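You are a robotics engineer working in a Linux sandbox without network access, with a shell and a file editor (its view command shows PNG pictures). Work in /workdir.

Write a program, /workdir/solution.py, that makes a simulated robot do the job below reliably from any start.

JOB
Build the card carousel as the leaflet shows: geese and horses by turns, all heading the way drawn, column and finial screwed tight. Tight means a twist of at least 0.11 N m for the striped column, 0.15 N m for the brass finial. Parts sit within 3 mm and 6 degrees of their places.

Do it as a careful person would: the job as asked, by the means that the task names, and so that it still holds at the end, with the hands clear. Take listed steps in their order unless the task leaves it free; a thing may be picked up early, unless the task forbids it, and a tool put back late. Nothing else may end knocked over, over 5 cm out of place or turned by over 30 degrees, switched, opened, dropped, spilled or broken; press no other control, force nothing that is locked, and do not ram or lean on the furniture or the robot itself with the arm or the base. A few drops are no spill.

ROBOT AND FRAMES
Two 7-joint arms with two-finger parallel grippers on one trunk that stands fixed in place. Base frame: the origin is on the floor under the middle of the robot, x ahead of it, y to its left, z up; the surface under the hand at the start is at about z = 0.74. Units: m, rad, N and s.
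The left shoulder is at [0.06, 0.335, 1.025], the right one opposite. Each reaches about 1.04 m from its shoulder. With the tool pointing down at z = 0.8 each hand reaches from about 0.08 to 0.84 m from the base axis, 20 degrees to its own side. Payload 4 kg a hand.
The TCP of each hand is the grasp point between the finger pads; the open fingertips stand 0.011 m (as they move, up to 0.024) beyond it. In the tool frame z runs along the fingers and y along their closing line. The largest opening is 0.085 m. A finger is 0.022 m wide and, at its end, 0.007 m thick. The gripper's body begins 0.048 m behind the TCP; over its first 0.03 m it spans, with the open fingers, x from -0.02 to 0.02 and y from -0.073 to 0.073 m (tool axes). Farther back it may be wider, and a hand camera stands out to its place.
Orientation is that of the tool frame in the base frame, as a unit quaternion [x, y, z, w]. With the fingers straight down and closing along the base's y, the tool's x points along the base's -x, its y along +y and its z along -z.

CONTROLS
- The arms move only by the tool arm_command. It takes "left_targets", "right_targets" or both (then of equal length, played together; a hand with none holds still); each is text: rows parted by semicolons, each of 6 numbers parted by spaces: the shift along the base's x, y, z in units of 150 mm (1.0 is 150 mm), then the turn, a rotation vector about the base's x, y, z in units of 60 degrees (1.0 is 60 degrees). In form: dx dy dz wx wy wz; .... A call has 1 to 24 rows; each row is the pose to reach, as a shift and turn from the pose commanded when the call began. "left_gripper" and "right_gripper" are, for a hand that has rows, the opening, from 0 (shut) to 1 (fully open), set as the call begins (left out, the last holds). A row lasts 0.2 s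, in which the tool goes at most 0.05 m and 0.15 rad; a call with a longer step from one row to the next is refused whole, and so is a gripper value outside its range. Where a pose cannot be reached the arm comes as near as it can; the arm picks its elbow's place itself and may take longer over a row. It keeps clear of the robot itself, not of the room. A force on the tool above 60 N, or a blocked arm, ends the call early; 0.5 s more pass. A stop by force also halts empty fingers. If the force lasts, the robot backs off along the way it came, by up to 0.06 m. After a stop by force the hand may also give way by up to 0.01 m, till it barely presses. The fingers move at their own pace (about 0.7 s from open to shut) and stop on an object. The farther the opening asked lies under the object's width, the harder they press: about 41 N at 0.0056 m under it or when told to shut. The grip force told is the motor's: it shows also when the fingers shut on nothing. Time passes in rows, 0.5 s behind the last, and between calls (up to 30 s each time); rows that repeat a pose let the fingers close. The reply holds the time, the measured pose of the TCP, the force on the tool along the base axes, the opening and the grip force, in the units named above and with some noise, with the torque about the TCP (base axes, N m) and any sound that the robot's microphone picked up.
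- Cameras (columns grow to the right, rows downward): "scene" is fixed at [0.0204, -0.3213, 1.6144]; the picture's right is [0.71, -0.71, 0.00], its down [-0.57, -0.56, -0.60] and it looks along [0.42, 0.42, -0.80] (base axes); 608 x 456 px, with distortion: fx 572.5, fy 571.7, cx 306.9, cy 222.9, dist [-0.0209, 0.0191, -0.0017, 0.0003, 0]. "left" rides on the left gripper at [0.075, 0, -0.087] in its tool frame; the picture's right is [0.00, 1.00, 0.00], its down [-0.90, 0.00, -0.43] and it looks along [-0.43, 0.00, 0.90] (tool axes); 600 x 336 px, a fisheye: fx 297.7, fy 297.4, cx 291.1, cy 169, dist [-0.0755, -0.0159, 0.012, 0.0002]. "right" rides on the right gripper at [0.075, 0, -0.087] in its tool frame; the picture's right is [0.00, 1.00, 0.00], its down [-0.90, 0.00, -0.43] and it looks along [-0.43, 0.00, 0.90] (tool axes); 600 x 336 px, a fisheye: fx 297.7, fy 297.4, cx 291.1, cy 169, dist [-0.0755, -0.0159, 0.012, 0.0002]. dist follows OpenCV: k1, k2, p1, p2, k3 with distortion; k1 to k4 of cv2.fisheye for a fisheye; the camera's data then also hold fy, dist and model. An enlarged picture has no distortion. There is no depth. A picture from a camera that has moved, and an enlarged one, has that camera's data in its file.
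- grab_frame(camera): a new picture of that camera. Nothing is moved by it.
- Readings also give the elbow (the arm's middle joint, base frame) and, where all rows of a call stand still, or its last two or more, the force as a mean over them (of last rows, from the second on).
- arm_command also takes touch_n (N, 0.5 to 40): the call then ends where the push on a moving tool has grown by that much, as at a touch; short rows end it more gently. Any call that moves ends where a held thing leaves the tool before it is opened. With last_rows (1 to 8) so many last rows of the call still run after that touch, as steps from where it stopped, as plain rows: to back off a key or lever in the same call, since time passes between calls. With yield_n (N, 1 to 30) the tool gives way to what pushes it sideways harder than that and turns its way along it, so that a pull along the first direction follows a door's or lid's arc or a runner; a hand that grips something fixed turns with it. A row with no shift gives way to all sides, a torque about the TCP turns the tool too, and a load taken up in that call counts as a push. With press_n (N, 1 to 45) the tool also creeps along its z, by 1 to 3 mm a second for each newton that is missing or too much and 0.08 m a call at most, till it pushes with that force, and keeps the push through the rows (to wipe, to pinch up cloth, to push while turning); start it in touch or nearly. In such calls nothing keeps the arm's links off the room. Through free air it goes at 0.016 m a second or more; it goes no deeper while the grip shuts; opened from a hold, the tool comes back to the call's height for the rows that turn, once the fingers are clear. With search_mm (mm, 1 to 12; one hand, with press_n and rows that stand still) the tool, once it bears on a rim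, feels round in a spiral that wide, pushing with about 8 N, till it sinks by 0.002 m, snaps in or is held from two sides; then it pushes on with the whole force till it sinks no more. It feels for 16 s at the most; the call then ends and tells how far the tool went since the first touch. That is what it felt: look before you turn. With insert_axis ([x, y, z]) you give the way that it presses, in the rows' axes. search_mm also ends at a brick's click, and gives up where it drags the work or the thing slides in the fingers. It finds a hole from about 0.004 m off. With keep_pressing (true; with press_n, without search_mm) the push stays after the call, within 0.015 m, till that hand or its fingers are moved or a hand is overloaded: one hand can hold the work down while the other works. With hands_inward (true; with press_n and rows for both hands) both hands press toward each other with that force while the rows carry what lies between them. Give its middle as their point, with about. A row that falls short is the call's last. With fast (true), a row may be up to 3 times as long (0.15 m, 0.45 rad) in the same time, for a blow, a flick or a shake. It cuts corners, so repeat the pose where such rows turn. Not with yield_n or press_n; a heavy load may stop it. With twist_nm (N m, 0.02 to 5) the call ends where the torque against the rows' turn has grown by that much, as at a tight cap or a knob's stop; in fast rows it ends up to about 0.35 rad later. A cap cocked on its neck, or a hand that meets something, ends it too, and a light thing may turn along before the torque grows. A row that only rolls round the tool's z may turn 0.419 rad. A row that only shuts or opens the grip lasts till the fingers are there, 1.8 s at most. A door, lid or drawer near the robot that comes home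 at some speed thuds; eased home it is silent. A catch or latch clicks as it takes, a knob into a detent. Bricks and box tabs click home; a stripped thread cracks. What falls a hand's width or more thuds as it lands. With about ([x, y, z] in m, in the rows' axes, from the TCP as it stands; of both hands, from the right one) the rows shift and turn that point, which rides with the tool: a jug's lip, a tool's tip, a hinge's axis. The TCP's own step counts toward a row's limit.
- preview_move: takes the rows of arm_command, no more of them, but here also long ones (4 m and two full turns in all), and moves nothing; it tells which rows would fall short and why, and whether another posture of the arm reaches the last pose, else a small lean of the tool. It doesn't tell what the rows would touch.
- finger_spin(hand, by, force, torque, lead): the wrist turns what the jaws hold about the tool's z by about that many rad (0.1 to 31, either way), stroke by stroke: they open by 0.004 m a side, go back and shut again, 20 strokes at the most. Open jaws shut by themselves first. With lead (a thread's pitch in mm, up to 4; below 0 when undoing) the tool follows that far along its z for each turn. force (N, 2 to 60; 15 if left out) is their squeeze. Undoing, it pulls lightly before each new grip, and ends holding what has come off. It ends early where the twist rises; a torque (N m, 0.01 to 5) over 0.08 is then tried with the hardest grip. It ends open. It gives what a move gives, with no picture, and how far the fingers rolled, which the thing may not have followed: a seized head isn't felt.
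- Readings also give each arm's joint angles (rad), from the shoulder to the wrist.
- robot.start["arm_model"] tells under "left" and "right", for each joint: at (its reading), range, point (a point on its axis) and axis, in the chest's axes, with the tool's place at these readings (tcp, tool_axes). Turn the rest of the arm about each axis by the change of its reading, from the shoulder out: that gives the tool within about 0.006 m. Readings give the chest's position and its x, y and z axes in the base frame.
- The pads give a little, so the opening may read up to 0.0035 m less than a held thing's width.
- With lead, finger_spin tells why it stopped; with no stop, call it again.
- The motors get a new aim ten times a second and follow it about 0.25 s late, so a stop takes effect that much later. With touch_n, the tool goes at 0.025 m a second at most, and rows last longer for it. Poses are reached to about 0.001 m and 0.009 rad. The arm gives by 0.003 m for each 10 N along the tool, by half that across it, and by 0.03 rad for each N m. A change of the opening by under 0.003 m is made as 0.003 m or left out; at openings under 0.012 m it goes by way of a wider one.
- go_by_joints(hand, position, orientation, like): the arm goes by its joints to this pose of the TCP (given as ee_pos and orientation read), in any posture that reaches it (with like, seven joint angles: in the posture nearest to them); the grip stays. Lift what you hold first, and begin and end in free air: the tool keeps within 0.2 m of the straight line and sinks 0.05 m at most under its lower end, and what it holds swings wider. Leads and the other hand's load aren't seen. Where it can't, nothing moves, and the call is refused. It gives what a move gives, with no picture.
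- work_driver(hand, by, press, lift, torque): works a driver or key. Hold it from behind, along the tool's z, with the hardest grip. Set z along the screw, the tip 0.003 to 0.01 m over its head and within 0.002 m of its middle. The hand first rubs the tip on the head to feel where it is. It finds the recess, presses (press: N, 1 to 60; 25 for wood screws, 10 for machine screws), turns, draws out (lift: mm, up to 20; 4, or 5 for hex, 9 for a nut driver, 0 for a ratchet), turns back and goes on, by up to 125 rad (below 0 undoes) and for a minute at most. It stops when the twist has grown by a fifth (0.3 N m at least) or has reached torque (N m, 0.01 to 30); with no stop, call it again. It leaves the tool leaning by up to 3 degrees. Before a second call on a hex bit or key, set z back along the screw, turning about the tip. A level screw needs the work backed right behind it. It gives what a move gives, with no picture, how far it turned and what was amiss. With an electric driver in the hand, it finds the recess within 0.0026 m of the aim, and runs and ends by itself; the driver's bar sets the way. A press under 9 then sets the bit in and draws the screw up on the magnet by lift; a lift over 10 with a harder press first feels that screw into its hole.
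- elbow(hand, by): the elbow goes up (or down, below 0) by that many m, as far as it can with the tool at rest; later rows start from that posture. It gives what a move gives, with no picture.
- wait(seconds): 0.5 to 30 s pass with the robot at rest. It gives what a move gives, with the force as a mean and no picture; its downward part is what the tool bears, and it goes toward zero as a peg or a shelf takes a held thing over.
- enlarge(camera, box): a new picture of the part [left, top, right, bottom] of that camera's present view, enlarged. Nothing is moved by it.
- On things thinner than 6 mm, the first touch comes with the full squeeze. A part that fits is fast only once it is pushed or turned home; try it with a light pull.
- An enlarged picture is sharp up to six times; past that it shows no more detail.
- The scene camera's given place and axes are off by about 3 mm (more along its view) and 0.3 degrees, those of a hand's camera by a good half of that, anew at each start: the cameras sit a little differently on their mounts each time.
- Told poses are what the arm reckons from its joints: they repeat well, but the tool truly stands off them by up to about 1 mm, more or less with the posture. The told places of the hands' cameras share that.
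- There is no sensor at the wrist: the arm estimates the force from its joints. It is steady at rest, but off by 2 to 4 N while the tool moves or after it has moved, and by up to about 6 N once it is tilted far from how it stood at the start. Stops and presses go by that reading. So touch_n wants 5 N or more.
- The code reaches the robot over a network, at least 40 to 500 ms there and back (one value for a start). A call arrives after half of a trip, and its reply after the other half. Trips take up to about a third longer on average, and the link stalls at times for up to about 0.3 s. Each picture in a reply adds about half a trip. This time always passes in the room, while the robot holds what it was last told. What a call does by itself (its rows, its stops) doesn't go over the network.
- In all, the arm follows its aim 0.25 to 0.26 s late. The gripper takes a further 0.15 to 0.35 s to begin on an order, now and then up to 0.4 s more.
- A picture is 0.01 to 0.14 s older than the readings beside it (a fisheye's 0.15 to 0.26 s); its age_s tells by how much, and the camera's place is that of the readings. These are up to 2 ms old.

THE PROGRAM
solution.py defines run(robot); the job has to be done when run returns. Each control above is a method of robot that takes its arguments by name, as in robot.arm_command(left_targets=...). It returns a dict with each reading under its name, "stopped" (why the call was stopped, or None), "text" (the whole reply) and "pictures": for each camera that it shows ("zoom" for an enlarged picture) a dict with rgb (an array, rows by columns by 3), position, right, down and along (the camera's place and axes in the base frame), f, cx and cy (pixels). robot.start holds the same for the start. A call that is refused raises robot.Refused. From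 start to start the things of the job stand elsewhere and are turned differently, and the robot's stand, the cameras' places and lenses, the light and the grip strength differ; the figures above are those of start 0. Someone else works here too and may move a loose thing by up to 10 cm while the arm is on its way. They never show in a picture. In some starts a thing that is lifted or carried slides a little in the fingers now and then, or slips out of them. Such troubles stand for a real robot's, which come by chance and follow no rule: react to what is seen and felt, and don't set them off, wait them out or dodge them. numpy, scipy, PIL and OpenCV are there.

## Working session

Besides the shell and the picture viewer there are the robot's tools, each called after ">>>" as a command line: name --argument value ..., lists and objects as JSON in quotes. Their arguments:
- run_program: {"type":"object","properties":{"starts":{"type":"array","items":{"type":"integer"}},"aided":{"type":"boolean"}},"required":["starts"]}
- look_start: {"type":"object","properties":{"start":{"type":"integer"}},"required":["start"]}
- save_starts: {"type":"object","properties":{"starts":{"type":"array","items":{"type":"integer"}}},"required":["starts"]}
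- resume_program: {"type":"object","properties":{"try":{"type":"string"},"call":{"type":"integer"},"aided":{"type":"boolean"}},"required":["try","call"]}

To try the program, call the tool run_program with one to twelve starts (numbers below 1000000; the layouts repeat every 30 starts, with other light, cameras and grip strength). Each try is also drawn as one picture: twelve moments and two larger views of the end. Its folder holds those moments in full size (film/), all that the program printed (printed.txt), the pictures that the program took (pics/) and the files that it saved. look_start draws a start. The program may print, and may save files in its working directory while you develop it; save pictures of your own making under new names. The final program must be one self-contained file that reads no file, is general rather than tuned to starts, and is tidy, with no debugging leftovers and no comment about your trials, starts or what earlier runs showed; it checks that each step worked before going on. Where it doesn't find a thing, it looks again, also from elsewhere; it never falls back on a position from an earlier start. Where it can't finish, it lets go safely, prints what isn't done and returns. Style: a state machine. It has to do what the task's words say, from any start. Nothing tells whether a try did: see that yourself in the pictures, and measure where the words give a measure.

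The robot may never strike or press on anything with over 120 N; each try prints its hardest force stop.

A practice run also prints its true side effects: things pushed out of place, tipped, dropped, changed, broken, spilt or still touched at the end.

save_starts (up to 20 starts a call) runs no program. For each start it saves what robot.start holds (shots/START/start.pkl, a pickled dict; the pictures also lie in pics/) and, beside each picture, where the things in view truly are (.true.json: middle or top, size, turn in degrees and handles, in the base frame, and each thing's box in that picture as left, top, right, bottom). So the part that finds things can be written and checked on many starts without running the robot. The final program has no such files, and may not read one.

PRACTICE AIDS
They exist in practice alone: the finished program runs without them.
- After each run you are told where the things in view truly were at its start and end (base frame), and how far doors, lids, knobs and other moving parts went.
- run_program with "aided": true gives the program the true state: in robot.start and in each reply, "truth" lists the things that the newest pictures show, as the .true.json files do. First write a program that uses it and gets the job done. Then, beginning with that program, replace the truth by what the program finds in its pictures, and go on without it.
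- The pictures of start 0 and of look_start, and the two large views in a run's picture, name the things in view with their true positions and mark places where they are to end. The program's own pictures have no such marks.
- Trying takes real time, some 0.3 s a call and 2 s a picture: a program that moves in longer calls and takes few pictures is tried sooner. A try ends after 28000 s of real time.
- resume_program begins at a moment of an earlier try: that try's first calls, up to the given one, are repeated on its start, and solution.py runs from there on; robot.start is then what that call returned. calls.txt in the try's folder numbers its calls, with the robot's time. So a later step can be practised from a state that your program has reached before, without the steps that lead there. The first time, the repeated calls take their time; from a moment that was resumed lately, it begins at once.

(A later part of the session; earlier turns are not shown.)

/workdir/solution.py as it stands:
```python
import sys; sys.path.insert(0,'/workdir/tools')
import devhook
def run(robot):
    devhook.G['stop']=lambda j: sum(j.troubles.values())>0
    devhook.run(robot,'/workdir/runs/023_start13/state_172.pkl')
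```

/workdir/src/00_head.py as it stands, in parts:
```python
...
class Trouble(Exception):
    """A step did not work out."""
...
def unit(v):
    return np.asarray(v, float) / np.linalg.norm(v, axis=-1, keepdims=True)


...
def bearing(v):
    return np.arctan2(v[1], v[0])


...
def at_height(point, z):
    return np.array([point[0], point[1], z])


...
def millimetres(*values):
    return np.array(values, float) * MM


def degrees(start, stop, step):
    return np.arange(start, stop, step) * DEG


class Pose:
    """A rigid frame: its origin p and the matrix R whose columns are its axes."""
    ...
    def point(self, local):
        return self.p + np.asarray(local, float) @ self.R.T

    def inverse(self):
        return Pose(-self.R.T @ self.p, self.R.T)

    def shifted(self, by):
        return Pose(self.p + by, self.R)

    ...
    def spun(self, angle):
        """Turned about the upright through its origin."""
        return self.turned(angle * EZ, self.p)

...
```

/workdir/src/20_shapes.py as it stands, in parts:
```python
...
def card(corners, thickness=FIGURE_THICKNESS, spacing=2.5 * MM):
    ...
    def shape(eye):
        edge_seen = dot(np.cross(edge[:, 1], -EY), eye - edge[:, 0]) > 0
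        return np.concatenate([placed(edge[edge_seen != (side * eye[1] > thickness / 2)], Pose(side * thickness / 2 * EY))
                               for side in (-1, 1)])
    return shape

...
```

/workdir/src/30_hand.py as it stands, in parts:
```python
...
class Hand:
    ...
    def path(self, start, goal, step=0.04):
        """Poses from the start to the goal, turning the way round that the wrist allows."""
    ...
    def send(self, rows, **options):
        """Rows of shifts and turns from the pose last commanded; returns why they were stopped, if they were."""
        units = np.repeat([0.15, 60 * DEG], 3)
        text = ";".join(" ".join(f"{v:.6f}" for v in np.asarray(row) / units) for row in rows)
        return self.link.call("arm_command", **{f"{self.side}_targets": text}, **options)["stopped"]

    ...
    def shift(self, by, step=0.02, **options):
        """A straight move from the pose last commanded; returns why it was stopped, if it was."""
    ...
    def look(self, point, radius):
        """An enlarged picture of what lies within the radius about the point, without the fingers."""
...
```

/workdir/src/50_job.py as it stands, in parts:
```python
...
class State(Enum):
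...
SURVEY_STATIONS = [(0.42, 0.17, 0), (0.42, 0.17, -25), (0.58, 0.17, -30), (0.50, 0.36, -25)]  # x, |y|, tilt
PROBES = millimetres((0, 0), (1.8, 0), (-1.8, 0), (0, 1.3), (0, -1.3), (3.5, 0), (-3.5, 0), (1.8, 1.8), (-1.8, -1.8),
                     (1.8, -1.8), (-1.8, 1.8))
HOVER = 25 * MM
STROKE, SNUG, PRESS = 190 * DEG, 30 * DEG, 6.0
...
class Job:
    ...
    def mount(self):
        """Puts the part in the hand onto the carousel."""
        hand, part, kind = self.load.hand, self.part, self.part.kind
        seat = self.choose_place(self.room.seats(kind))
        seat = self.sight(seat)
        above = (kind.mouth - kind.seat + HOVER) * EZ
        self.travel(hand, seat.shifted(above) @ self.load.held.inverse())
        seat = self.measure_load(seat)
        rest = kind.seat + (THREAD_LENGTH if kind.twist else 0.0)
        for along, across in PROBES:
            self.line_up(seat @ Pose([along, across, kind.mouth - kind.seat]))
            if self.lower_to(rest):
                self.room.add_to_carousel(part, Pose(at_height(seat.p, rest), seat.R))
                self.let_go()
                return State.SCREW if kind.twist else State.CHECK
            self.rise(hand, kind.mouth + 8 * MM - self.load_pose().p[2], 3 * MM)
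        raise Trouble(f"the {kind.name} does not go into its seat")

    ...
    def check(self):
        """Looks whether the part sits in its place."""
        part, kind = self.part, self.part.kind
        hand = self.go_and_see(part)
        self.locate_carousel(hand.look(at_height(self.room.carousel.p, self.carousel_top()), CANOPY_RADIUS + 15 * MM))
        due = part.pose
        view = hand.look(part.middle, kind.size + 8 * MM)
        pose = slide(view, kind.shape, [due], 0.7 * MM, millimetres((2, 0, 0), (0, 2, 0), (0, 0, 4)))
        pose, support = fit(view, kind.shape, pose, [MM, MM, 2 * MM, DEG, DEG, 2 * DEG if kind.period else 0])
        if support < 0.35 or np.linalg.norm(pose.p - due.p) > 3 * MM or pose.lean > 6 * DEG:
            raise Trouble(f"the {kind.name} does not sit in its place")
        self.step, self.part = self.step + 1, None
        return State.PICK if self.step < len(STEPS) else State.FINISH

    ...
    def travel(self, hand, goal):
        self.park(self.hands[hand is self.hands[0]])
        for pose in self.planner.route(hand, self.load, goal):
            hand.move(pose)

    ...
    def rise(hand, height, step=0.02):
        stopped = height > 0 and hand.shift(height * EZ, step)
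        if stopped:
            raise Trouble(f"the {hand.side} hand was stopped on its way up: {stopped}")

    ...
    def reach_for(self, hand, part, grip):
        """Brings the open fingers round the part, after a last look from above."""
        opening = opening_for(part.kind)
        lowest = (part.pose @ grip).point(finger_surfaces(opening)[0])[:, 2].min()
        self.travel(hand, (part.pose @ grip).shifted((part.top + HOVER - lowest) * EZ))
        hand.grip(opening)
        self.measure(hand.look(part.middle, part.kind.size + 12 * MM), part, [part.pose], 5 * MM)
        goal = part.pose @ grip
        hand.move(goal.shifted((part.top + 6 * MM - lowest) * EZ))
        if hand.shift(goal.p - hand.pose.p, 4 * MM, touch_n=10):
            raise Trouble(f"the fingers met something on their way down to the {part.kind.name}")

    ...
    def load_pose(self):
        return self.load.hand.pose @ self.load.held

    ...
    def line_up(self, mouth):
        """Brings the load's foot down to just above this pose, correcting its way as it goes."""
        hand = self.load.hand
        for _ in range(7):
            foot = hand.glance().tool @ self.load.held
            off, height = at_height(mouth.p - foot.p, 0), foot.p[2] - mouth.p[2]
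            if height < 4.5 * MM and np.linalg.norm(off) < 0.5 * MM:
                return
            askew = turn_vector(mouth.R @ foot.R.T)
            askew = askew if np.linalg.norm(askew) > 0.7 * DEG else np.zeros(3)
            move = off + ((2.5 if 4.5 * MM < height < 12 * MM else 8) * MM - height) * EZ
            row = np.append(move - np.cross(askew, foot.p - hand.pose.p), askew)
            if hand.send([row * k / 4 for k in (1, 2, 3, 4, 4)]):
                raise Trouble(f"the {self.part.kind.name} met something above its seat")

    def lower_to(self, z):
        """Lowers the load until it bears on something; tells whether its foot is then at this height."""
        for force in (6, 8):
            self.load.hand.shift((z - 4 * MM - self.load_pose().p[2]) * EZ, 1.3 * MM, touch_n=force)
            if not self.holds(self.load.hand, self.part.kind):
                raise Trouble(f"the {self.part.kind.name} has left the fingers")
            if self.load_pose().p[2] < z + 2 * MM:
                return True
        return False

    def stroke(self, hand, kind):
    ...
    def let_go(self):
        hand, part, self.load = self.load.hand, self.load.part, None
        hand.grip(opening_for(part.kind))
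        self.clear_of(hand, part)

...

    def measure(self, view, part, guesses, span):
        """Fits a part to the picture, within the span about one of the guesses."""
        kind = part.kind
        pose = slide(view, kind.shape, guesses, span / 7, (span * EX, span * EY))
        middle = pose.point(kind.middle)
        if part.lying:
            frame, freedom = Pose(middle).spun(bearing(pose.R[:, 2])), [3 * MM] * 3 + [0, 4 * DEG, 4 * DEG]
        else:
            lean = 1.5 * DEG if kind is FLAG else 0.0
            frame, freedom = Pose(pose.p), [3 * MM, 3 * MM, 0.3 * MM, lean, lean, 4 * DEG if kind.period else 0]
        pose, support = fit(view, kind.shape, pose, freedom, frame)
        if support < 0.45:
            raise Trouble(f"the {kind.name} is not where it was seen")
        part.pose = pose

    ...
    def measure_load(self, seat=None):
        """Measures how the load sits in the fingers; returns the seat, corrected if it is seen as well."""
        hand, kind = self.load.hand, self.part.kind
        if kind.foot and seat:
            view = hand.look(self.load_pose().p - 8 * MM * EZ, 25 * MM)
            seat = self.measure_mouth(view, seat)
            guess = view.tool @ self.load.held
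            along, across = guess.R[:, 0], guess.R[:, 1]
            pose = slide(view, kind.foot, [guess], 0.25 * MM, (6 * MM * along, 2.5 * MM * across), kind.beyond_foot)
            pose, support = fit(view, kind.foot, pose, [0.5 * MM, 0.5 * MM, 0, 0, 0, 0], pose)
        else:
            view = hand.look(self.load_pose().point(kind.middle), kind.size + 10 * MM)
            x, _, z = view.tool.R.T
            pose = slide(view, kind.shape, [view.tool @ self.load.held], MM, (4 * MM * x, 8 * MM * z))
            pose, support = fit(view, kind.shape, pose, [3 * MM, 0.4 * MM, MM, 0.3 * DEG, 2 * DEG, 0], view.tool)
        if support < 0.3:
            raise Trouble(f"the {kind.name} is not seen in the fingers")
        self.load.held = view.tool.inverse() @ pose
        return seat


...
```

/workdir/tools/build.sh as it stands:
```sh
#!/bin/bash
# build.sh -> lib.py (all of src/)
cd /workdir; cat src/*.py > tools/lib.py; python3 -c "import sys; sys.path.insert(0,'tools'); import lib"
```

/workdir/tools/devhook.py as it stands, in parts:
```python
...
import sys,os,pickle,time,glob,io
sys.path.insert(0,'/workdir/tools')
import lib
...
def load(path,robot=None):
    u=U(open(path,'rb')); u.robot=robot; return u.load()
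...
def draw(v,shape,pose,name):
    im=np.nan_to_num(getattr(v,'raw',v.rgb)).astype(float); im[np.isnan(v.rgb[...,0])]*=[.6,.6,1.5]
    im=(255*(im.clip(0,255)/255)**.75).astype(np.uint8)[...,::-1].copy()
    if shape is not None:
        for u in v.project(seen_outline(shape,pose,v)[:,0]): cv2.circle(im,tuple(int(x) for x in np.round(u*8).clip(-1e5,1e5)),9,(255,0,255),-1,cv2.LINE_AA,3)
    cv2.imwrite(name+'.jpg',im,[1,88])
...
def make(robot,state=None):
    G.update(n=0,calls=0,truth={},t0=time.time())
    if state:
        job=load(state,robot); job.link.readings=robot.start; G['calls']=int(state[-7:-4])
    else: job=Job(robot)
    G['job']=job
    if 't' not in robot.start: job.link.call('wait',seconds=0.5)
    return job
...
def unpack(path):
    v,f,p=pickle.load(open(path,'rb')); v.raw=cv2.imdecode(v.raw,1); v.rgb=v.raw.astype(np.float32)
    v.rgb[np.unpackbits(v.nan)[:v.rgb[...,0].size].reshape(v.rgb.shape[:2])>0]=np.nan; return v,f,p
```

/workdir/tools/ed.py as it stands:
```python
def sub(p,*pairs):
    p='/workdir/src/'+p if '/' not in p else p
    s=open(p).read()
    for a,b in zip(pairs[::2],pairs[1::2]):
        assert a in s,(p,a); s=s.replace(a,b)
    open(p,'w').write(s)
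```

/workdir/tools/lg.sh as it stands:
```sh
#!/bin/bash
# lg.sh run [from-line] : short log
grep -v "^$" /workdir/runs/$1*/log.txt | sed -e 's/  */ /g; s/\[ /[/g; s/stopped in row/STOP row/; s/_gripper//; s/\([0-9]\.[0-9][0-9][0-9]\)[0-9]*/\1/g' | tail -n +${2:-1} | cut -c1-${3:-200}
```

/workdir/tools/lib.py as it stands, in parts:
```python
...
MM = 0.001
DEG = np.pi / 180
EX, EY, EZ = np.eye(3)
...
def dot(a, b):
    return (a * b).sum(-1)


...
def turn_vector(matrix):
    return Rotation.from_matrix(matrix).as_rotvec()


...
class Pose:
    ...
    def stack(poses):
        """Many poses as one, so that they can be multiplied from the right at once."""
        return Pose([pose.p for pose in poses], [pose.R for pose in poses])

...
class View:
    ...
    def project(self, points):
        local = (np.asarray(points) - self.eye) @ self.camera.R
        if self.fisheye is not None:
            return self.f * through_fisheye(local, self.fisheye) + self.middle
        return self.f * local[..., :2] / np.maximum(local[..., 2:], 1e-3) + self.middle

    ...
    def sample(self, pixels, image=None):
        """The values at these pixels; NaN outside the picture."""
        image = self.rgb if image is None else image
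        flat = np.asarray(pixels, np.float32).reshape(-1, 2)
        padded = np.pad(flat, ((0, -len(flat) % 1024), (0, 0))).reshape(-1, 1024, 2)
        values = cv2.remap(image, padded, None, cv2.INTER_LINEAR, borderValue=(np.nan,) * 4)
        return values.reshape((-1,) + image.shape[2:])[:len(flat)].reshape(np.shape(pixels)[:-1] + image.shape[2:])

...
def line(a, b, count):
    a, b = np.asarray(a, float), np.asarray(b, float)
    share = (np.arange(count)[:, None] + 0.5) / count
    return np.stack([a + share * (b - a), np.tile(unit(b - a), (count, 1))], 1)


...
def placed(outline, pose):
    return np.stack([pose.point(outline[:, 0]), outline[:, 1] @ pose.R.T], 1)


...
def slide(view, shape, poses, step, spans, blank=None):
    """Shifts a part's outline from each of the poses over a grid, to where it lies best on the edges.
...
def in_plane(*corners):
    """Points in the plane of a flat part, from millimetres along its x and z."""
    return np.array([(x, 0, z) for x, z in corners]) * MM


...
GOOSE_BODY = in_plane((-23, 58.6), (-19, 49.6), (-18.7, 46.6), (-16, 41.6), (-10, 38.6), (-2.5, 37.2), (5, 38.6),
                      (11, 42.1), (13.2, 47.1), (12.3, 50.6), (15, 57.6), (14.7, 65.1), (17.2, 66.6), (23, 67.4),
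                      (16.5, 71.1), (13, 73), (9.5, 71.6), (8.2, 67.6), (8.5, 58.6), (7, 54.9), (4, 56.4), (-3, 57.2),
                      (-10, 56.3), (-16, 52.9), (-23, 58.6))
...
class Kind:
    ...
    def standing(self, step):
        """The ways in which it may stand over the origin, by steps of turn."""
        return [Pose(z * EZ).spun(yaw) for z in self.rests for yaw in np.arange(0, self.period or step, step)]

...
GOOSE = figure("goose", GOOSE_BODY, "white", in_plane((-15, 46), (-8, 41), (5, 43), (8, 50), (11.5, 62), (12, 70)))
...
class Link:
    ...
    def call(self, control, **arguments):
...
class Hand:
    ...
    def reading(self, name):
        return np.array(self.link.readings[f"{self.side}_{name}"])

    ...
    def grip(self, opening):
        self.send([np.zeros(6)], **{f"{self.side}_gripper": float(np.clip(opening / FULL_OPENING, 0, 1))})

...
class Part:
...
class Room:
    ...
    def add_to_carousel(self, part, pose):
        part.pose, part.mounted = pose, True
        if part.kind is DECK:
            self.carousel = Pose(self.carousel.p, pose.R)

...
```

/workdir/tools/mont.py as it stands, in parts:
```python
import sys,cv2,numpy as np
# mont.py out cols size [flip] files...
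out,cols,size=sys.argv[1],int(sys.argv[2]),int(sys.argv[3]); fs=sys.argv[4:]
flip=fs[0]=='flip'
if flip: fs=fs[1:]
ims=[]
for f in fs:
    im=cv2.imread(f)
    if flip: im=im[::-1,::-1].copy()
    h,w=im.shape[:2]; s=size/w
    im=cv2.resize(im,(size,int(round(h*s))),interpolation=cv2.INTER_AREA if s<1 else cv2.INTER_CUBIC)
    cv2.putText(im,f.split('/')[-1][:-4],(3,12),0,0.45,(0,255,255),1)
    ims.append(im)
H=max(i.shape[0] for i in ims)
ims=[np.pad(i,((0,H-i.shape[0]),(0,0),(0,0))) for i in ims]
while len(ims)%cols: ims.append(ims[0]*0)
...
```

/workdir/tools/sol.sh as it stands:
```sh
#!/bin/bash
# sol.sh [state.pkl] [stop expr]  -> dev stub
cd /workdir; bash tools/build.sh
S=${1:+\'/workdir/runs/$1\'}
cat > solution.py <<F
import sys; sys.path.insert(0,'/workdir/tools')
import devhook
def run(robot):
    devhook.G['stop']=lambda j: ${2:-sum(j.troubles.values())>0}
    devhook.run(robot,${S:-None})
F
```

```bash
cd /workdir
python3 - <<'E'
import sys; sys.path.insert(0,'tools')
from ed import sub
sub('50_job.py','''        above = (kind.mouth - kind.seat + HOVER) * EZ
        self.travel(hand, seat.shifted(above) @ self.load.held.inverse())
        seat = self.measure_load(seat)
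        rest = kind.seat + (THREAD_LENGTH if kind.twist else 0.0)
        for along, across in PROBES:
            self.line_up(seat @ Pose([along, across, kind.mouth - kind.seat]))
            if self.lower_to(rest):
                self.room.add_to_carousel(part, Pose(at_height(seat.p, rest), seat.R))
                self.let_go()
                return State.SCREW if kind.twist else State.CHECK
            self.rise(hand, kind.mouth + 8 * MM - self.load_pose().p[2], 3 * MM)
''','''        depth, rest = kind.mouth - kind.seat, kind.seat + (THREAD_LENGTH if kind.twist else 0.0)
        self.travel(hand, seat.shifted((depth + HOVER) * EZ) @ self.load.held.inverse())
        for along, across in PROBES:
            seat = self.measure_load(seat)
            self.line_up(seat @ Pose([along, across, depth]))
            foot = self.lower_to(rest)
            if foot.p[2] < (kind.mouth + rest) / 2:
                self.room.add_to_carousel(part, Pose(at_height(seat.p, rest), seat.R))
                self.let_go()
                return State.SCREW if kind.twist else State.CHECK
            # The foot bears on the rim, which tells its true height.
            self.load.held = hand.pose.inverse() @ Pose(at_height(foot.p, kind.mouth), foot.R)
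            self.rise(hand, HOVER, 4 * MM)
''','''PROBES = millimetres((0, 0), (1.8, 0), (-1.8, 0), (0, 1.3), (0, -1.3), (3.5, 0), (-3.5, 0), (1.8, 1.8), (-1.8, -1.8),
                     (1.8, -1.8), (-1.8, 1.8))
''','''PROBES = millimetres((0, 0), (0, 0), (1.8, 0), (-1.8, 0), (0, 1.3), (0, -1.3), (3.5, 0), (-3.5, 0))
''','''            if height < 4.5 * MM and np.linalg.norm(off) < 0.5 * MM:
''','''            if height < 4.5 * MM and np.linalg.norm(off) < 0.6 * MM:
''','''            if hand.send([row * k / 4 for k in (1, 2, 3, 4, 4)]):
                raise Trouble(f"the {self.part.kind.name} met something above its seat")
''','''            if hand.send([row * k / 4 for k in (1, 2, 3, 4, 4)], touch_n=9):
                return
''','''        """Lowers the load until it bears on something; tells whether its foot is then at this height."""
        for force in (6, 8):
            self.load.hand.shift((z - 4 * MM - self.load_pose().p[2]) * EZ, 1.3 * MM, touch_n=force)
''','''        """Lowers the load's foot to this height, or until it bears on something; returns the load's pose."""
        for force in (6, 8):
            self.load.hand.shift((z - 4 * MM - self.load_pose().p[2]) * EZ, 1.3 * MM, touch_n=force)
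''','''            if self.load_pose().p[2] < z + 2 * MM:
                return True
        return False
''','''            if self.load_pose().p[2] < z + 2 * MM:
                break
        return self.load_pose()
''','''        self.measure(hand.look(part.middle, part.kind.size + 12 * MM), part, [part.pose], 5 * MM)
''','''        self.measure(hand.look(part.middle, part.kind.size + 12 * MM), part, [part.pose], 5 * MM, bool(part.kind.foot))
''','''    def measure(self, view, part, guesses, span):
        """Fits a part to the picture, within the span about one of the guesses."""
        kind = part.kind
        pose = slide(view, kind.shape, guesses, span / 7, (span * EX, span * EY))
        middle = pose.point(kind.middle)
        if part.lying:
            frame, freedom = Pose(middle).spun(bearing(pose.R[:, 2])), [3 * MM] * 3 + [0, 4 * DEG, 4 * DEG]
        else:
''','''    def measure(self, view, part, guesses, span, edge_on=False):
        """Fits a part to the picture, within the span about one of the guesses.

        Of a flat part that is seen edge on, only the place and heading of its plane are measured.
        """
        kind = part.kind
        spans = [span * part.pose.R[:, 1]] if edge_on else [span * EX, span * EY]
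        pose = slide(view, kind.shape, guesses, span / 7, spans)
        if edge_on:
            frame, freedom = pose, [0, 3 * MM, 0, 0.5 * DEG, 0, 2 * DEG]
        elif part.lying:
            frame = Pose(pose.point(kind.middle)).spun(bearing(pose.R[:, 2]))
            freedom = [3 * MM] * 3 + [0, 4 * DEG, 4 * DEG]
        else:
''','(6 * MM * along, 2.5 * MM * across)','(12 * MM * along, 2.5 * MM * across)')
E
tools/sol.sh 024_start13/state_175.pkl
```

```text
(no output)
```

>>> resume_program --try "024_start13" --call 175 --aided true

```text
start 13: the program ran to its end; ended at 402 s after 29 calls; force stops 0; side effects: none; picture: runs/025_start13/film.png
truly, at the start (base frame, m): carousel base middle [0.467, -0.12, 0.78], turned -90.0 degrees; plastic washer middle [0.302, 0.016, 0.759], turned -90.0 degrees; carousel deck middle [0.289, 0.139, 0.762], turned -161.0 degrees; carousel goose middle [0.441, -0.275, 0.801], turned -90.0 degrees; carousel horse middle [0.441, -0.35, 0.801], turned -90.0 degrees; carousel goose middle [0.521, -0.425, 0.801], turned -90.0 degrees; carousel horse middle [0.521, -0.275, 0.801], turned -90.0 degrees; carousel goose middle [0.521, -0.35, 0.801], turned -90.0 degrees; carousel horse middle [0.441, -0.425, 0.801], turned -90.0 degrees; striped canopy middle [0.495, 0.145, 0.773], turned -90.0 degrees; pennant flag middle [0.331, -0.372, 0.777], turned -90.0 degrees; striped column middle [0.507, 0.015, 0.814], turned -90.0 degrees; brass finial middle [0.325, -0.162, 0.762], turned 128.0 degrees; carousel project board middle [0.412, -0.12, 0.751], turned -90.0 degrees; carousel leaflet middle [0.757, -0.12, 0.873], turned -88.0 degrees; scalloped mount middle [0.573, -0.665, 0.799], turned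 -90.0 degrees
truly, at the end (base frame, m): carousel base middle [0.467, -0.117, 0.78], turned -90.0 degrees; carousel deck middle [0.466, -0.117, 0.786], turned -102.0 degrees; carousel goose middle [0.501, -0.079, 0.824], turned 137.0 degrees; carousel horse middle [0.441, -0.35, 0.801], turned -90.0 degrees; carousel goose middle [0.521, -0.425, 0.801], turned -90.0 degrees; carousel horse middle [0.521, -0.275, 0.801], turned -90.0 degrees; carousel goose middle [0.521, -0.35, 0.801], turned -90.0 degrees; carousel horse middle [0.441, -0.425, 0.801], turned -90.0 degrees; striped canopy middle [0.495, 0.145, 0.773], turned -90.0 degrees; pennant flag middle [0.331, -0.372, 0.777], turned -90.0 degrees; striped column middle [0.467, -0.117, 0.865], turned 15.0 degrees; brass finial middle [0.325, -0.162, 0.762], turned 128.0 degrees; carousel project board middle [0.412, -0.119, 0.751], turned -90.0 degrees; carousel leaflet middle [0.757, -0.12, 0.873], turned -88.0 degrees; tree layer middle [0.526, -0.665, 0.799], turned -90.0 degrees; battery light bar middle [0.479, -0.665, 0.757], turned -90.0 degrees
CHECK, step 4: the goose does not sit in its place
```

```bash
cd /workdir; tools/lg.sh 025 | cut -c1-150; python3 tools/mont.py /tmp/m.png 3 500 $(ls runs/025*/f*.jpg | tail -3)
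```

```text
[175 0s] == PICK goose 3 t=345
[177 4s] f001_goose_measure sup 0.66 p [443.5 -274.4 751.2] d [0.5 0.6 0.8] loc [-0.7 0.5 0.8] rot [0. 0. 1.6]
[177 4s] plan 0.34 right z [0.04, 0.57, -0.82] x [-0.06, -0.82, -0.57]
[179 8s] r {'right': 0.2} p [442.6 -279.2 903.9] F [2.6 0.9 0.9] Tz 0.25 w 16.8 g 0 
[180 9s] f002_goose_measure sup 0.59 p [442.9 -274.3 751.2] d [-0.6 0. 0. ] loc [0. -0.6 0. ] rot [-0. -0.3 1.4]
[182 11s] r {'touch_n': 10} p [442.6 -278.6 853.8] F [1.8 -1. 1.2] Tz 0.14 w 16.8 g 0 
[183 13s] r {'right': 0.0} p [442.2 -278.5 853.6] F [0.1 -1.4 0.7] Tz 0.10 w 3.2 g 15 
[184 17s] == MOUNT goose 3 t=364
[189 33s] f003_goose_locate_carousel sup 0.73 p [467.3 -116.5 0. ] d [0.5 -0.2 0. ] loc [0.5 -0.1 0. ] rot [0. 0. -0.]
[191 35s] f004_goose_measure_mouth sup 1.00 p [501.9 -77.4 783. ] d [0.2 0.1 0. ] loc [-0.1 -0.2 0. ] rot [0. 0. 0.]
[191 36s] f005_goose_measure_load sup 1.00 p [501.4 -76.5 808.3] d [-1. 0.9 -0. ] loc [1.3 -0.1 0. ] rot [0. -0. -0.]
[192 37s] glance foot [501.4, -76.49, 808.18] bias [0.4 -0.3 -0.3]
[193 39s] r {'touch_n': 9} p [498.9 -75.6 893.4] F [-0.7 2.2 1.2] Tz -0.15 w 2.9 g 15 
[194 39s] glance foot [501.68, -77.51, 791.08] bias [0.5 -0.4 0.1]
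[195 41s] r {'touch_n': 9} p [499.1 -75.3 887.8] F [0.6 3.2 1.3] Tz -0.23 w 2.9 g 15 
[196 42s] glance foot [502.18, -77.53, 785.69] bias [0.8 -0.7 0.3]
[197 49s] r {'touch_n': 6} p [499.4 -75.6 875. ] F [2.1 2.4 2.6] Tz -0.25 w 2.9 g 15 STOP row 13 (right hand): the force on the tool changed by as muc
[198 52s] r {'right': 0.2} p [499.3 -75.6 874.9] F [2.2 2.9 0.9] Tz -0.24 w 16.8 g 0 
[199 54s] == CHECK goose 3 t=390
[203 61s] f006_goose_locate_carousel sup 0.60 p [466.3 -118. 0. ] d [-1. -1.5 0. ] loc [-0.7 -1.7 0. ] rot [0. 0. -0.4]
[204 62s] f007_goose_check sup 0.83 p [501.5 -77.4 776. ] d [0.3 1.8 2.6] loc [0.9 -1.5 2.6] rot [-0.3 0.1 -0.4]
[204 62s] !! TROUBLE the goose does not sit in its place
[204 62s] == RECOVER goose 3 t=401
```

View /tmp/m.png

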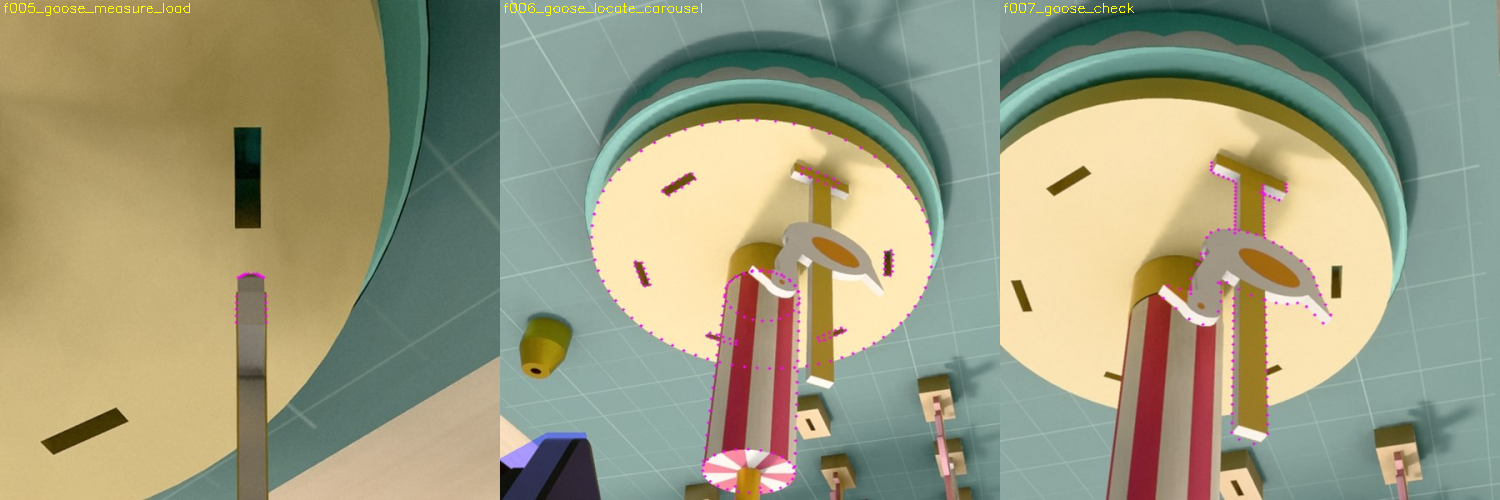

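```bash
cd /workdir; cat > tools/raw.py <<'E'
# plain (unhooked) copy of the library + helpers
import sys,importlib.util; sys.path.insert(0,'/workdir/tools')
import devhook,glob
from lib import *
sp=importlib.util.spec_from_file_location('l2','/workdir/tools/lib.py'); l2=importlib.util.module_from_spec(sp); sys.modules['l2']=l2; sp.loader.exec_module(l2)
fit,slide=l2.fit,l2.slide
def get(pat): return devhook.unpack(sorted(glob.glob('/workdir/runs/'+pat+'*.pkl'))[0])
def plane(v,pose,xr,zr,y,s=10,outline=None):
    x,z=np.meshgrid(np.arange(xr[0],xr[1],1/s),np.arange(zr[1],zr[0],-1/s))
    im=np.nan_to_num(v.sample(v.project(pose.point(np.stack([x,0*x+y,z],-1)*MM)),v.raw.astype(np.float32)))
    im=(255*(im/255)**.75).astype(np.uint8)[...,::-1].copy()
    for c in outline or []:
        cv2.polylines(im,[np.round(np.stack([(c[:,0]/MM-xr[0])*s,(zr[1]-c[:,2]/MM)*s],1)).astype(np.int32)],False,(255,0,255),1,cv2.LINE_AA)
    for k in range(int(zr[0])//10*10,int(zr[1]),10): cv2.putText(im,str(k),(0,int((zr[1]-k)*s)),0,.4,(0,0,255)); cv2.line(im,(0,int((zr[1]-k)*s)),(30,int((zr[1]-k)*s)),(0,0,255))
    return im
E
cat > /tmp/a.py <<'E'
import sys; sys.path.insert(0,'/workdir/tools')
from raw import *
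ims=[]
pole=in_plane((11, 9.6), (11, 14.6), (3.5, 14.6),(3.5,101.6),(-3.5,101.6),(-3.5,14.6),(-11,14.6),(-11,9.6),(11,9.6))
for f,z in (('025*/f007',773.4),('025*/f001',750.4)):
    v,a,p=get(f); P=Pose(at_height(a.p,z*MM),a.R); side=np.sign(P.inverse().point(v.eye)[1])
    P,s=fit(v,GOOSE.shape,slide(v,GOOSE.shape,[P],.3*MM,(2*MM*EX,2*MM*EY)),[2*MM,2*MM,0,.5*DEG,.5*DEG,DEG]); print(P.p*1000,s,P.inverse().point(v.eye)*1000,turn_vector(P.R@a.R.T)/DEG)
    ims.append(plane(v,P,(-30,30),(3,108),1.5*side,9,[GOOSE_BODY,pole]))
cv2.imwrite('/tmp/m.png',np.hstack(ims))
E
python3 /tmp/a.py
```

```text
[501.  -79.3 773.4] 0.8031496062992126 [  65.2 -130.4  206. ] [-0.2  0.1  0. ]
[ 443.1 -274.4  750.4] 0.6535433070866141 [-47.7 135.1 201. ] [ 0.2 -0.5  1.6]
```

View /tmp/m.png

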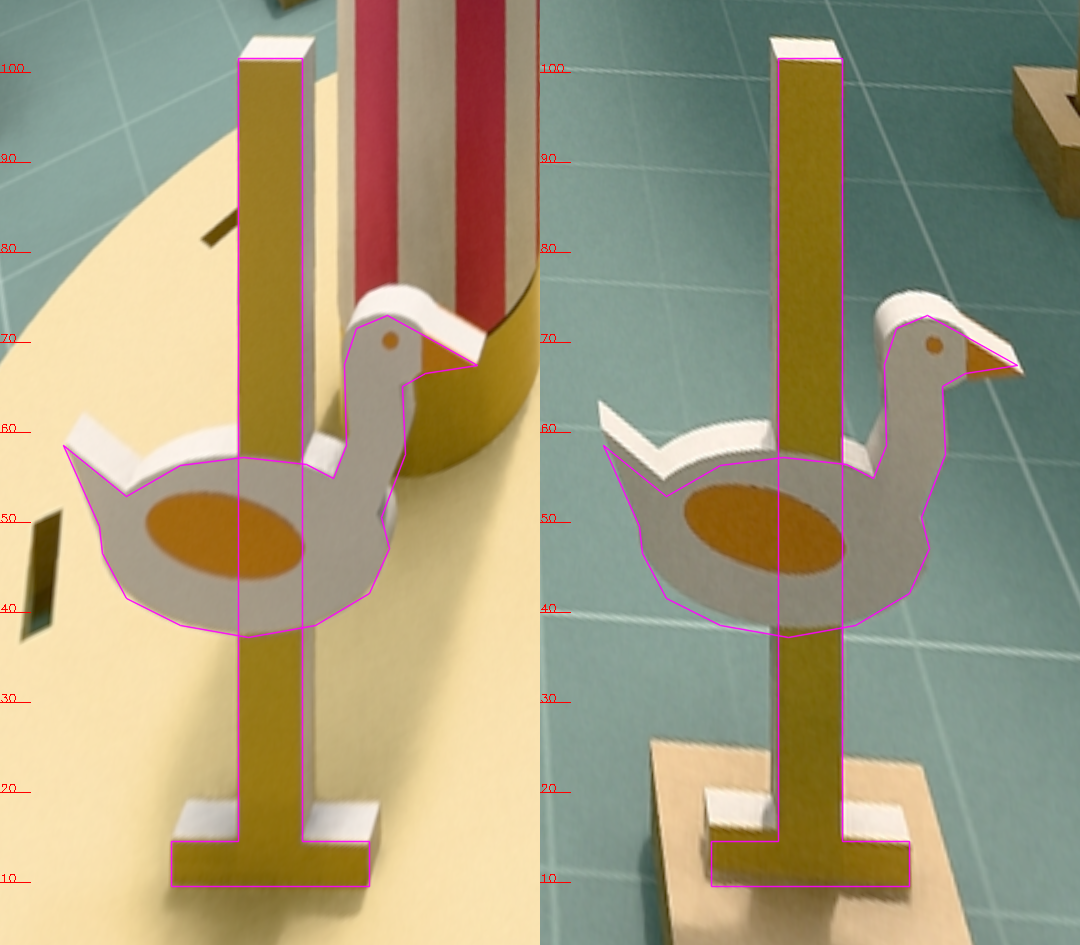

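```bash
cd /workdir; python3 - <<'E'
import sys; sys.path.insert(0,'tools')
from ed import sub
sub('20_shapes.py','''        edge_seen = dot(np.cross(edge[:, 1], -EY), eye - edge[:, 0]) > 0
        return np.concatenate([placed(edge[edge_seen != (side * eye[1] > thickness / 2)], Pose(side * thickness / 2 * EY))
                               for side in (-1, 1)])
''','''        edge_seen = dot(np.cross(edge[:, 1], -EY), eye - edge[:, 0]) > 0
        return np.concatenate([placed(edge[edge_seen | (side * eye[1] > thickness / 2)], Pose(side * thickness / 2 * EY))
                               for side in (-1, 1)])
''')
sub('50_job.py','''        pose = slide(view, kind.shape, guesses, span / 7, spans)
        if edge_on:
''','''        pose = slide(view, kind.shape, guesses, span / 7, spans)
        if kind.period:
            turns = [pose.spun(a) for a in degrees(-6, 7, 1.5)]
            pose = slide(view, kind.shape, turns, 0.4 * MM, [1.6 * MM * unit(way) for way in spans])
        if edge_on:
''','''[3 * MM, 3 * MM, 0.3 * MM, lean, lean,''','''[3 * MM, 3 * MM, 0, lean, lean,''',
'''        pose = slide(view, kind.shape, [due], 0.7 * MM, millimetres((2, 0, 0), (0, 2, 0), (0, 0, 4)))
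        pose, support = fit(view, kind.shape, pose, [MM, MM, 2 * MM, DEG, DEG, 2 * DEG if kind.period else 0])
''','''        facing = Pose(due.p).spun(bearing(view.eye - due.p))
        pose = slide(view, kind.shape, [due], 0.5 * MM, (1.5 * MM * facing.R[:, 1], 5 * MM * EZ))
        pose, support = fit(view, kind.shape, pose, [0, MM, 2 * MM, DEG, DEG, 2 * DEG if kind.period else 0], facing)
''')
E
bash tools/build.sh; cat > /tmp/a.py <<'E'
import sys; sys.path.insert(0,'/workdir/tools')
from raw import *
for f,edge in (('025*/f001',0),('024*/f003',0),('025*/f002',1),('024*/f004',1)):
    v,a,p=get(f); part=l2.Part(l2.GOOSE,l2.Pose([.4415,-.2745,.7504]).spun(-90*DEG) if edge else a); j=l2.Job.__new__(l2.Job)
    F=l2.fit; out=[]
    def ff(*x,**k): r=F(*x,**k); out.append(r[1]); return r
    l2.fit=ff
    j.measure(v,part,[part.pose] if edge else [q.shifted(at_height(a.p,0)) for q in l2.GOOSE.standing(8*DEG)],5*MM if edge else 10*MM,edge); l2.fit=F
    print(f,part.pose.p*1000,round(part.pose.yaw/DEG,1),round(part.pose.lean/DEG,1),out)
    devhook.draw(v,GOOSE.shape,part.pose,'/tmp/g%s'%f[-1])
E
python3 /tmp/a.py; python3 tools/mont.py /tmp/m.png 3 600 /tmp/g1.jpg /tmp/g2.jpg /tmp/g4.jpg
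```

```text
025*/f001 [ 442.3 -274.7  750.4] -90.7 0.0 [np.float64(0.7409326424870466)]
024*/f003 [ 442.3 -274.5  750.4] -90.7 0.0 [np.float64(0.7461139896373057)]
025*/f002 [ 442.3 -274.5  750.4] -90.2 0.1 [np.float64(0.6275510204081632)]
024*/f004 [ 442.6 -274.5  750.4] -90.2 0.3 [np.float64(0.6275510204081632)]
```

View /tmp/m.png

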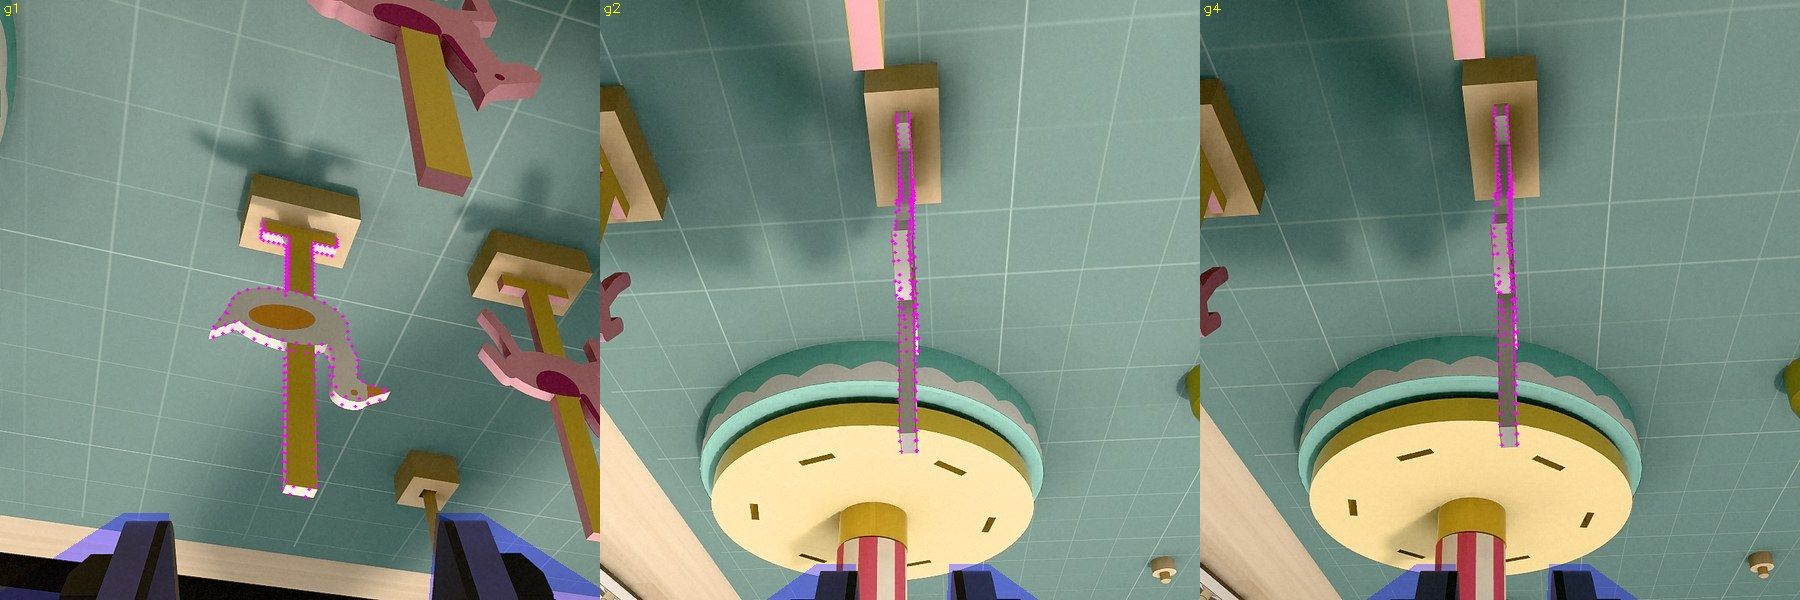

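```bash
cd /workdir; tools/sol.sh 025_start13/state_199.pkl
```

```text
(no output)
```

>>> resume_program --try "025_start13" --call 199 --aided true

```text
start 13: the program ran to its end; ended at 502 s after 63 calls; force stops 0; side effects: none; picture: runs/026_start13/film.png
truly, at the start (base frame, m): carousel base middle [0.467, -0.12, 0.78], turned -90.0 degrees; plastic washer middle [0.302, 0.016, 0.759], turned -90.0 degrees; carousel deck middle [0.289, 0.139, 0.762], turned -161.0 degrees; carousel goose middle [0.441, -0.275, 0.801], turned -90.0 degrees; carousel horse middle [0.441, -0.35, 0.801], turned -90.0 degrees; carousel goose middle [0.521, -0.425, 0.801], turned -90.0 degrees; carousel horse middle [0.521, -0.275, 0.801], turned -90.0 degrees; carousel goose middle [0.521, -0.35, 0.801], turned -90.0 degrees; carousel horse middle [0.441, -0.425, 0.801], turned -90.0 degrees; striped canopy middle [0.495, 0.145, 0.773], turned -90.0 degrees; pennant flag middle [0.331, -0.372, 0.777], turned -90.0 degrees; striped column middle [0.507, 0.015, 0.814], turned -90.0 degrees; brass finial middle [0.325, -0.162, 0.762], turned 128.0 degrees; carousel project board middle [0.412, -0.12, 0.751], turned -90.0 degrees; carousel leaflet middle [0.757, -0.12, 0.873], turned -88.0 degrees; scalloped mount middle [0.573, -0.665, 0.799], turned -90.0 degrees
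truly, at the end (base frame, m): carousel base middle [0.467, -0.117, 0.78], turned -90.0 degrees; carousel deck middle [0.467, -0.116, 0.786], turned -102.0 degrees; carousel goose middle [0.501, -0.078, 0.824], turned 138.0 degrees; carousel horse middle [0.441, -0.35, 0.801], turned -90.0 degrees; carousel goose middle [0.482, -0.163, 0.824], turned 18.0 degrees; carousel horse middle [0.521, -0.275, 0.801], turned -90.0 degrees; carousel goose middle [0.413, -0.105, 0.824], turned -102.0 degrees; carousel horse middle [0.441, -0.425, 0.801], turned -90.0 degrees; striped canopy middle [0.495, 0.145, 0.773], turned -90.0 degrees; pennant flag middle [0.331, -0.372, 0.777], turned -90.0 degrees; striped column middle [0.467, -0.117, 0.865], turned 15.0 degrees; brass finial middle [0.325, -0.162, 0.762], turned 128.0 degrees; carousel project board middle [0.412, -0.119, 0.751], turned -90.0 degrees; carousel leaflet middle [0.757, -0.12, 0.873], turned -88.0 degrees
CHECK, step 6: the goose does not sit in its place
```

```bash
cd /workdir; tools/lg.sh 026 | grep -v "glance\|touch_n': 9\|'right': 0.2" | cut -c1-130; python3 tools/mont.py /tmp/m.png 3 500 $(ls runs/026*/f*.jpg | tail -3)
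```

```text
[199 0s] == CHECK goose 3 t=390
[203 7s] f001_goose_locate_carousel sup 0.66 p [466.5 -117.6 0. ] d [-0.8 -1.1 0. ] loc [-0.6 -1.2 0. ] rot [0. 0. -0.5]
[204 7s] f002_goose_check sup 0.83 p [501.2 -78.7 773.9] d [-0.2 0. 0.5] loc [0.2 0.1 0.5] rot [-0. 0. -0.5]
[204 8s] == PICK goose 4 t=401
[207 13s] f003_goose_measure sup 0.80 p [521.7 -350.3 750.4] d [-3.3 0.7 0. ] loc [-0.8 -3.3 0. ] rot [0. 0. -2.3]
[207 13s] plan 0.55 right z [-0.0, -0.57, -0.82] x [0.0, 0.82, -0.57]
[210 17s] f004_goose_measure sup 0.81 p [521.6 -350.3 750.4] d [-0.1 0. 0. ] loc [-0. -0.1 0. ] rot [0. 0.1 -0.9]
[212 18s] r {'touch_n': 10} p [521.8 -345.6 852.5] F [2.6 1.2 1.4] Tz -0.19 w 16.8 g 0 
[213 20s] r {'right': 0.0} p [521.9 -345.6 852.9] F [2.5 1.2 1.6] Tz -0.17 w 3.2 g 15 
[214 24s] == MOUNT goose 4 t=424
[218 31s] f005_goose_locate_carousel sup 0.62 p [467.3 -117.2 0. ] d [0.8 0.3 0. ] loc [0.7 0.5 0. ] rot [0. 0. 0.6]
[220 33s] f006_goose_measure_mouth sup 1.00 p [416. -106.1 783. ] d [-0.4 0.9 0. ] loc [-0.8 -0.5 0. ] rot [0. 0. 0.]
[220 33s] f007_goose_measure_load sup 1.00 p [416.8 -106.6 808.1] d [0.1 -0.1 0. ] loc [0.1 0.1 0. ] rot [-0. 0. -0.]
[226 44s] r {'touch_n': 6} p [416.8 -101. 873.4] F [2.1 2. 5.4] Tz 0.07 w 2.9 g 15 
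[228 49s] == CHECK goose 4 t=443
[230 51s] f008_goose_locate_carousel sup 0.60 p [467.6 -116.8 0. ] d [0.2 0.5 0. ] loc [0.1 0.5 0. ] rot [0. 0. -1.2]
[231 52s] f009_goose_check sup 0.85 p [416.4 -104.8 774.6] d [-0.1 -0.2 1.2] loc [0.3 -0. 1.2] rot [-0.5 -2.2 0.4]
[231 52s] == PICK goose 5 t=447
[234 59s] f010_goose_measure sup 0.60 p [522.5 -425.4 750.4] d [1.5 -0.4 0. ] loc [0.5 1.4 0. ] rot [0. 0. -1.6]
[234 59s] plan 1.42 right z [-0.0, 0.5, -0.87] x [0.01, -0.87, -0.5]
[237 62s] f011_goose_measure sup 0.62 p [521.7 -425.4 750.4] d [-0.7 0. 0. ] loc [-0. -0.7 0. ] rot [0. -0.2 0.1]
[239 64s] r {'touch_n': 10} p [521.1 -429.3 852.8] F [0.9 0.1 0.7] Tz 0.10 w 16.8 g 0 
[240 66s] r {'right': 0.0} p [521.4 -429.2 852.8] F [1.3 0. 0.7] Tz 0.11 w 3.2 g 15 
[241 70s] == MOUNT goose 5 t=472
[245 79s] f012_goose_locate_carousel sup 0.71 p [468. -117.1 0. ] d [0.4 -0.4 0. ] loc [0.5 -0.2 0. ] rot [0. 0. 0.3]
[247 81s] f013_goose_measure_mouth sup 1.00 p [484. -166.8 783. ] d [0.1 -0.1 0. ] loc [0.1 -0.2 0. ] rot [0. 0. 0.]
[247 81s] f014_goose_measure_load sup 1.00 p [483.7 -167.6 808.2] d [-0.2 -0.8 -0. ] loc [-0.4 -0.7 -0. ] rot [0. -0. 0.]
[257 97s] r {'touch_n': 6} p [487.8 -164.5 873.7] F [2.5 -3. 5.5] Tz -0.19 w 2.9 g 14 
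[259 104s] == CHECK goose 5 t=498
[261 107s] f015_goose_locate_carousel sup 0.56 p [467.8 -116.5 0. ] d [-0.2 0.6 0. ] loc [-0.3 0.6 0. ] rot [0. 0. 1.2]
[262 108s] f016_goose_check sup 0.59 p [484.6 -165.9 777.8] d [-0.2 -0.1 4.4] loc [-0.2 -0.1 4.4] rot [-0.1 0.4 -0.1]
[262 108s] !! TROUBLE the goose does not sit in its place
[262 108s] == RECOVER goose 5 t=502
```

View /tmp/m.png

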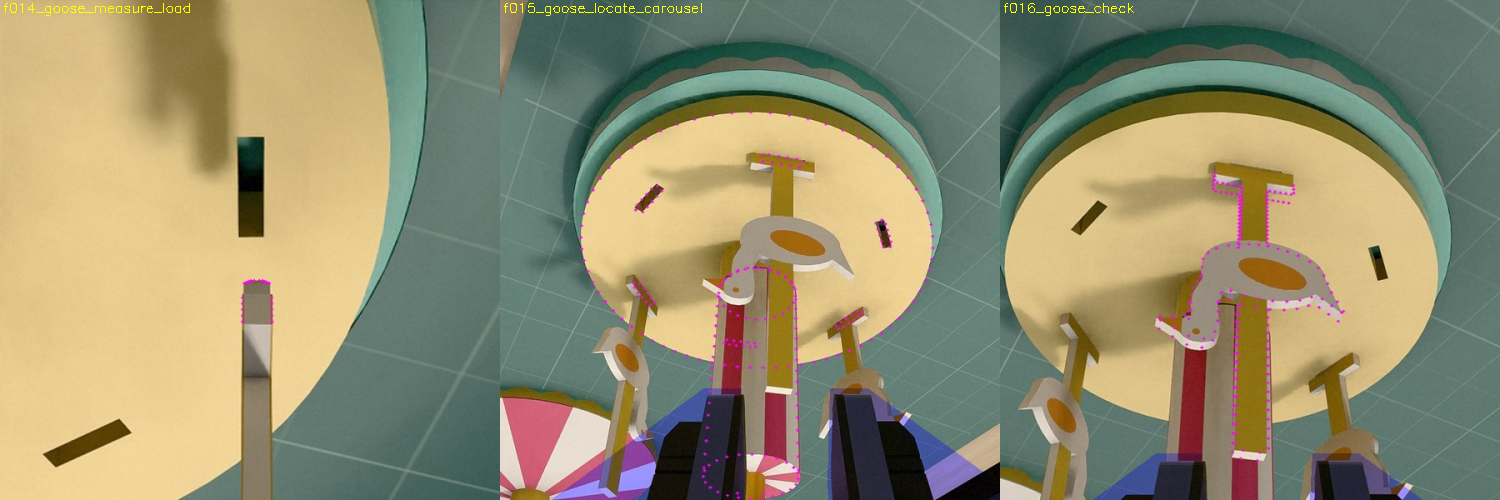

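```bash
cd /workdir; cat > solution.py <<'E'
import sys; sys.path.insert(0,'/workdir/tools')
import devhook
from lib import *
def run(robot):
    j=devhook.make(robot,'/workdir/runs/026_start13/state_241.pkl'); h=j.hands[1]
    def tell(w):
        r=j.link.call('grab_frame',camera=h.side)
        print(w,h.reading('ft_force'),h.reading('ft_torque'),'w %.1f'%(h.width*1000),h.pose.p*1000,(h.pose.R[:,1]*1000),[(t['centre'],t['tilt'],t['yaw']) for t in r['truth'] if 'goose' in t['name'] or 'deck' in t['name']])
    tell('held'); h.grip(0.006); tell('6'); h.grip(0.017); tell('17'); h.shift(0.05*EZ,0.012); tell('up')
E
```

```text
(no output)
```

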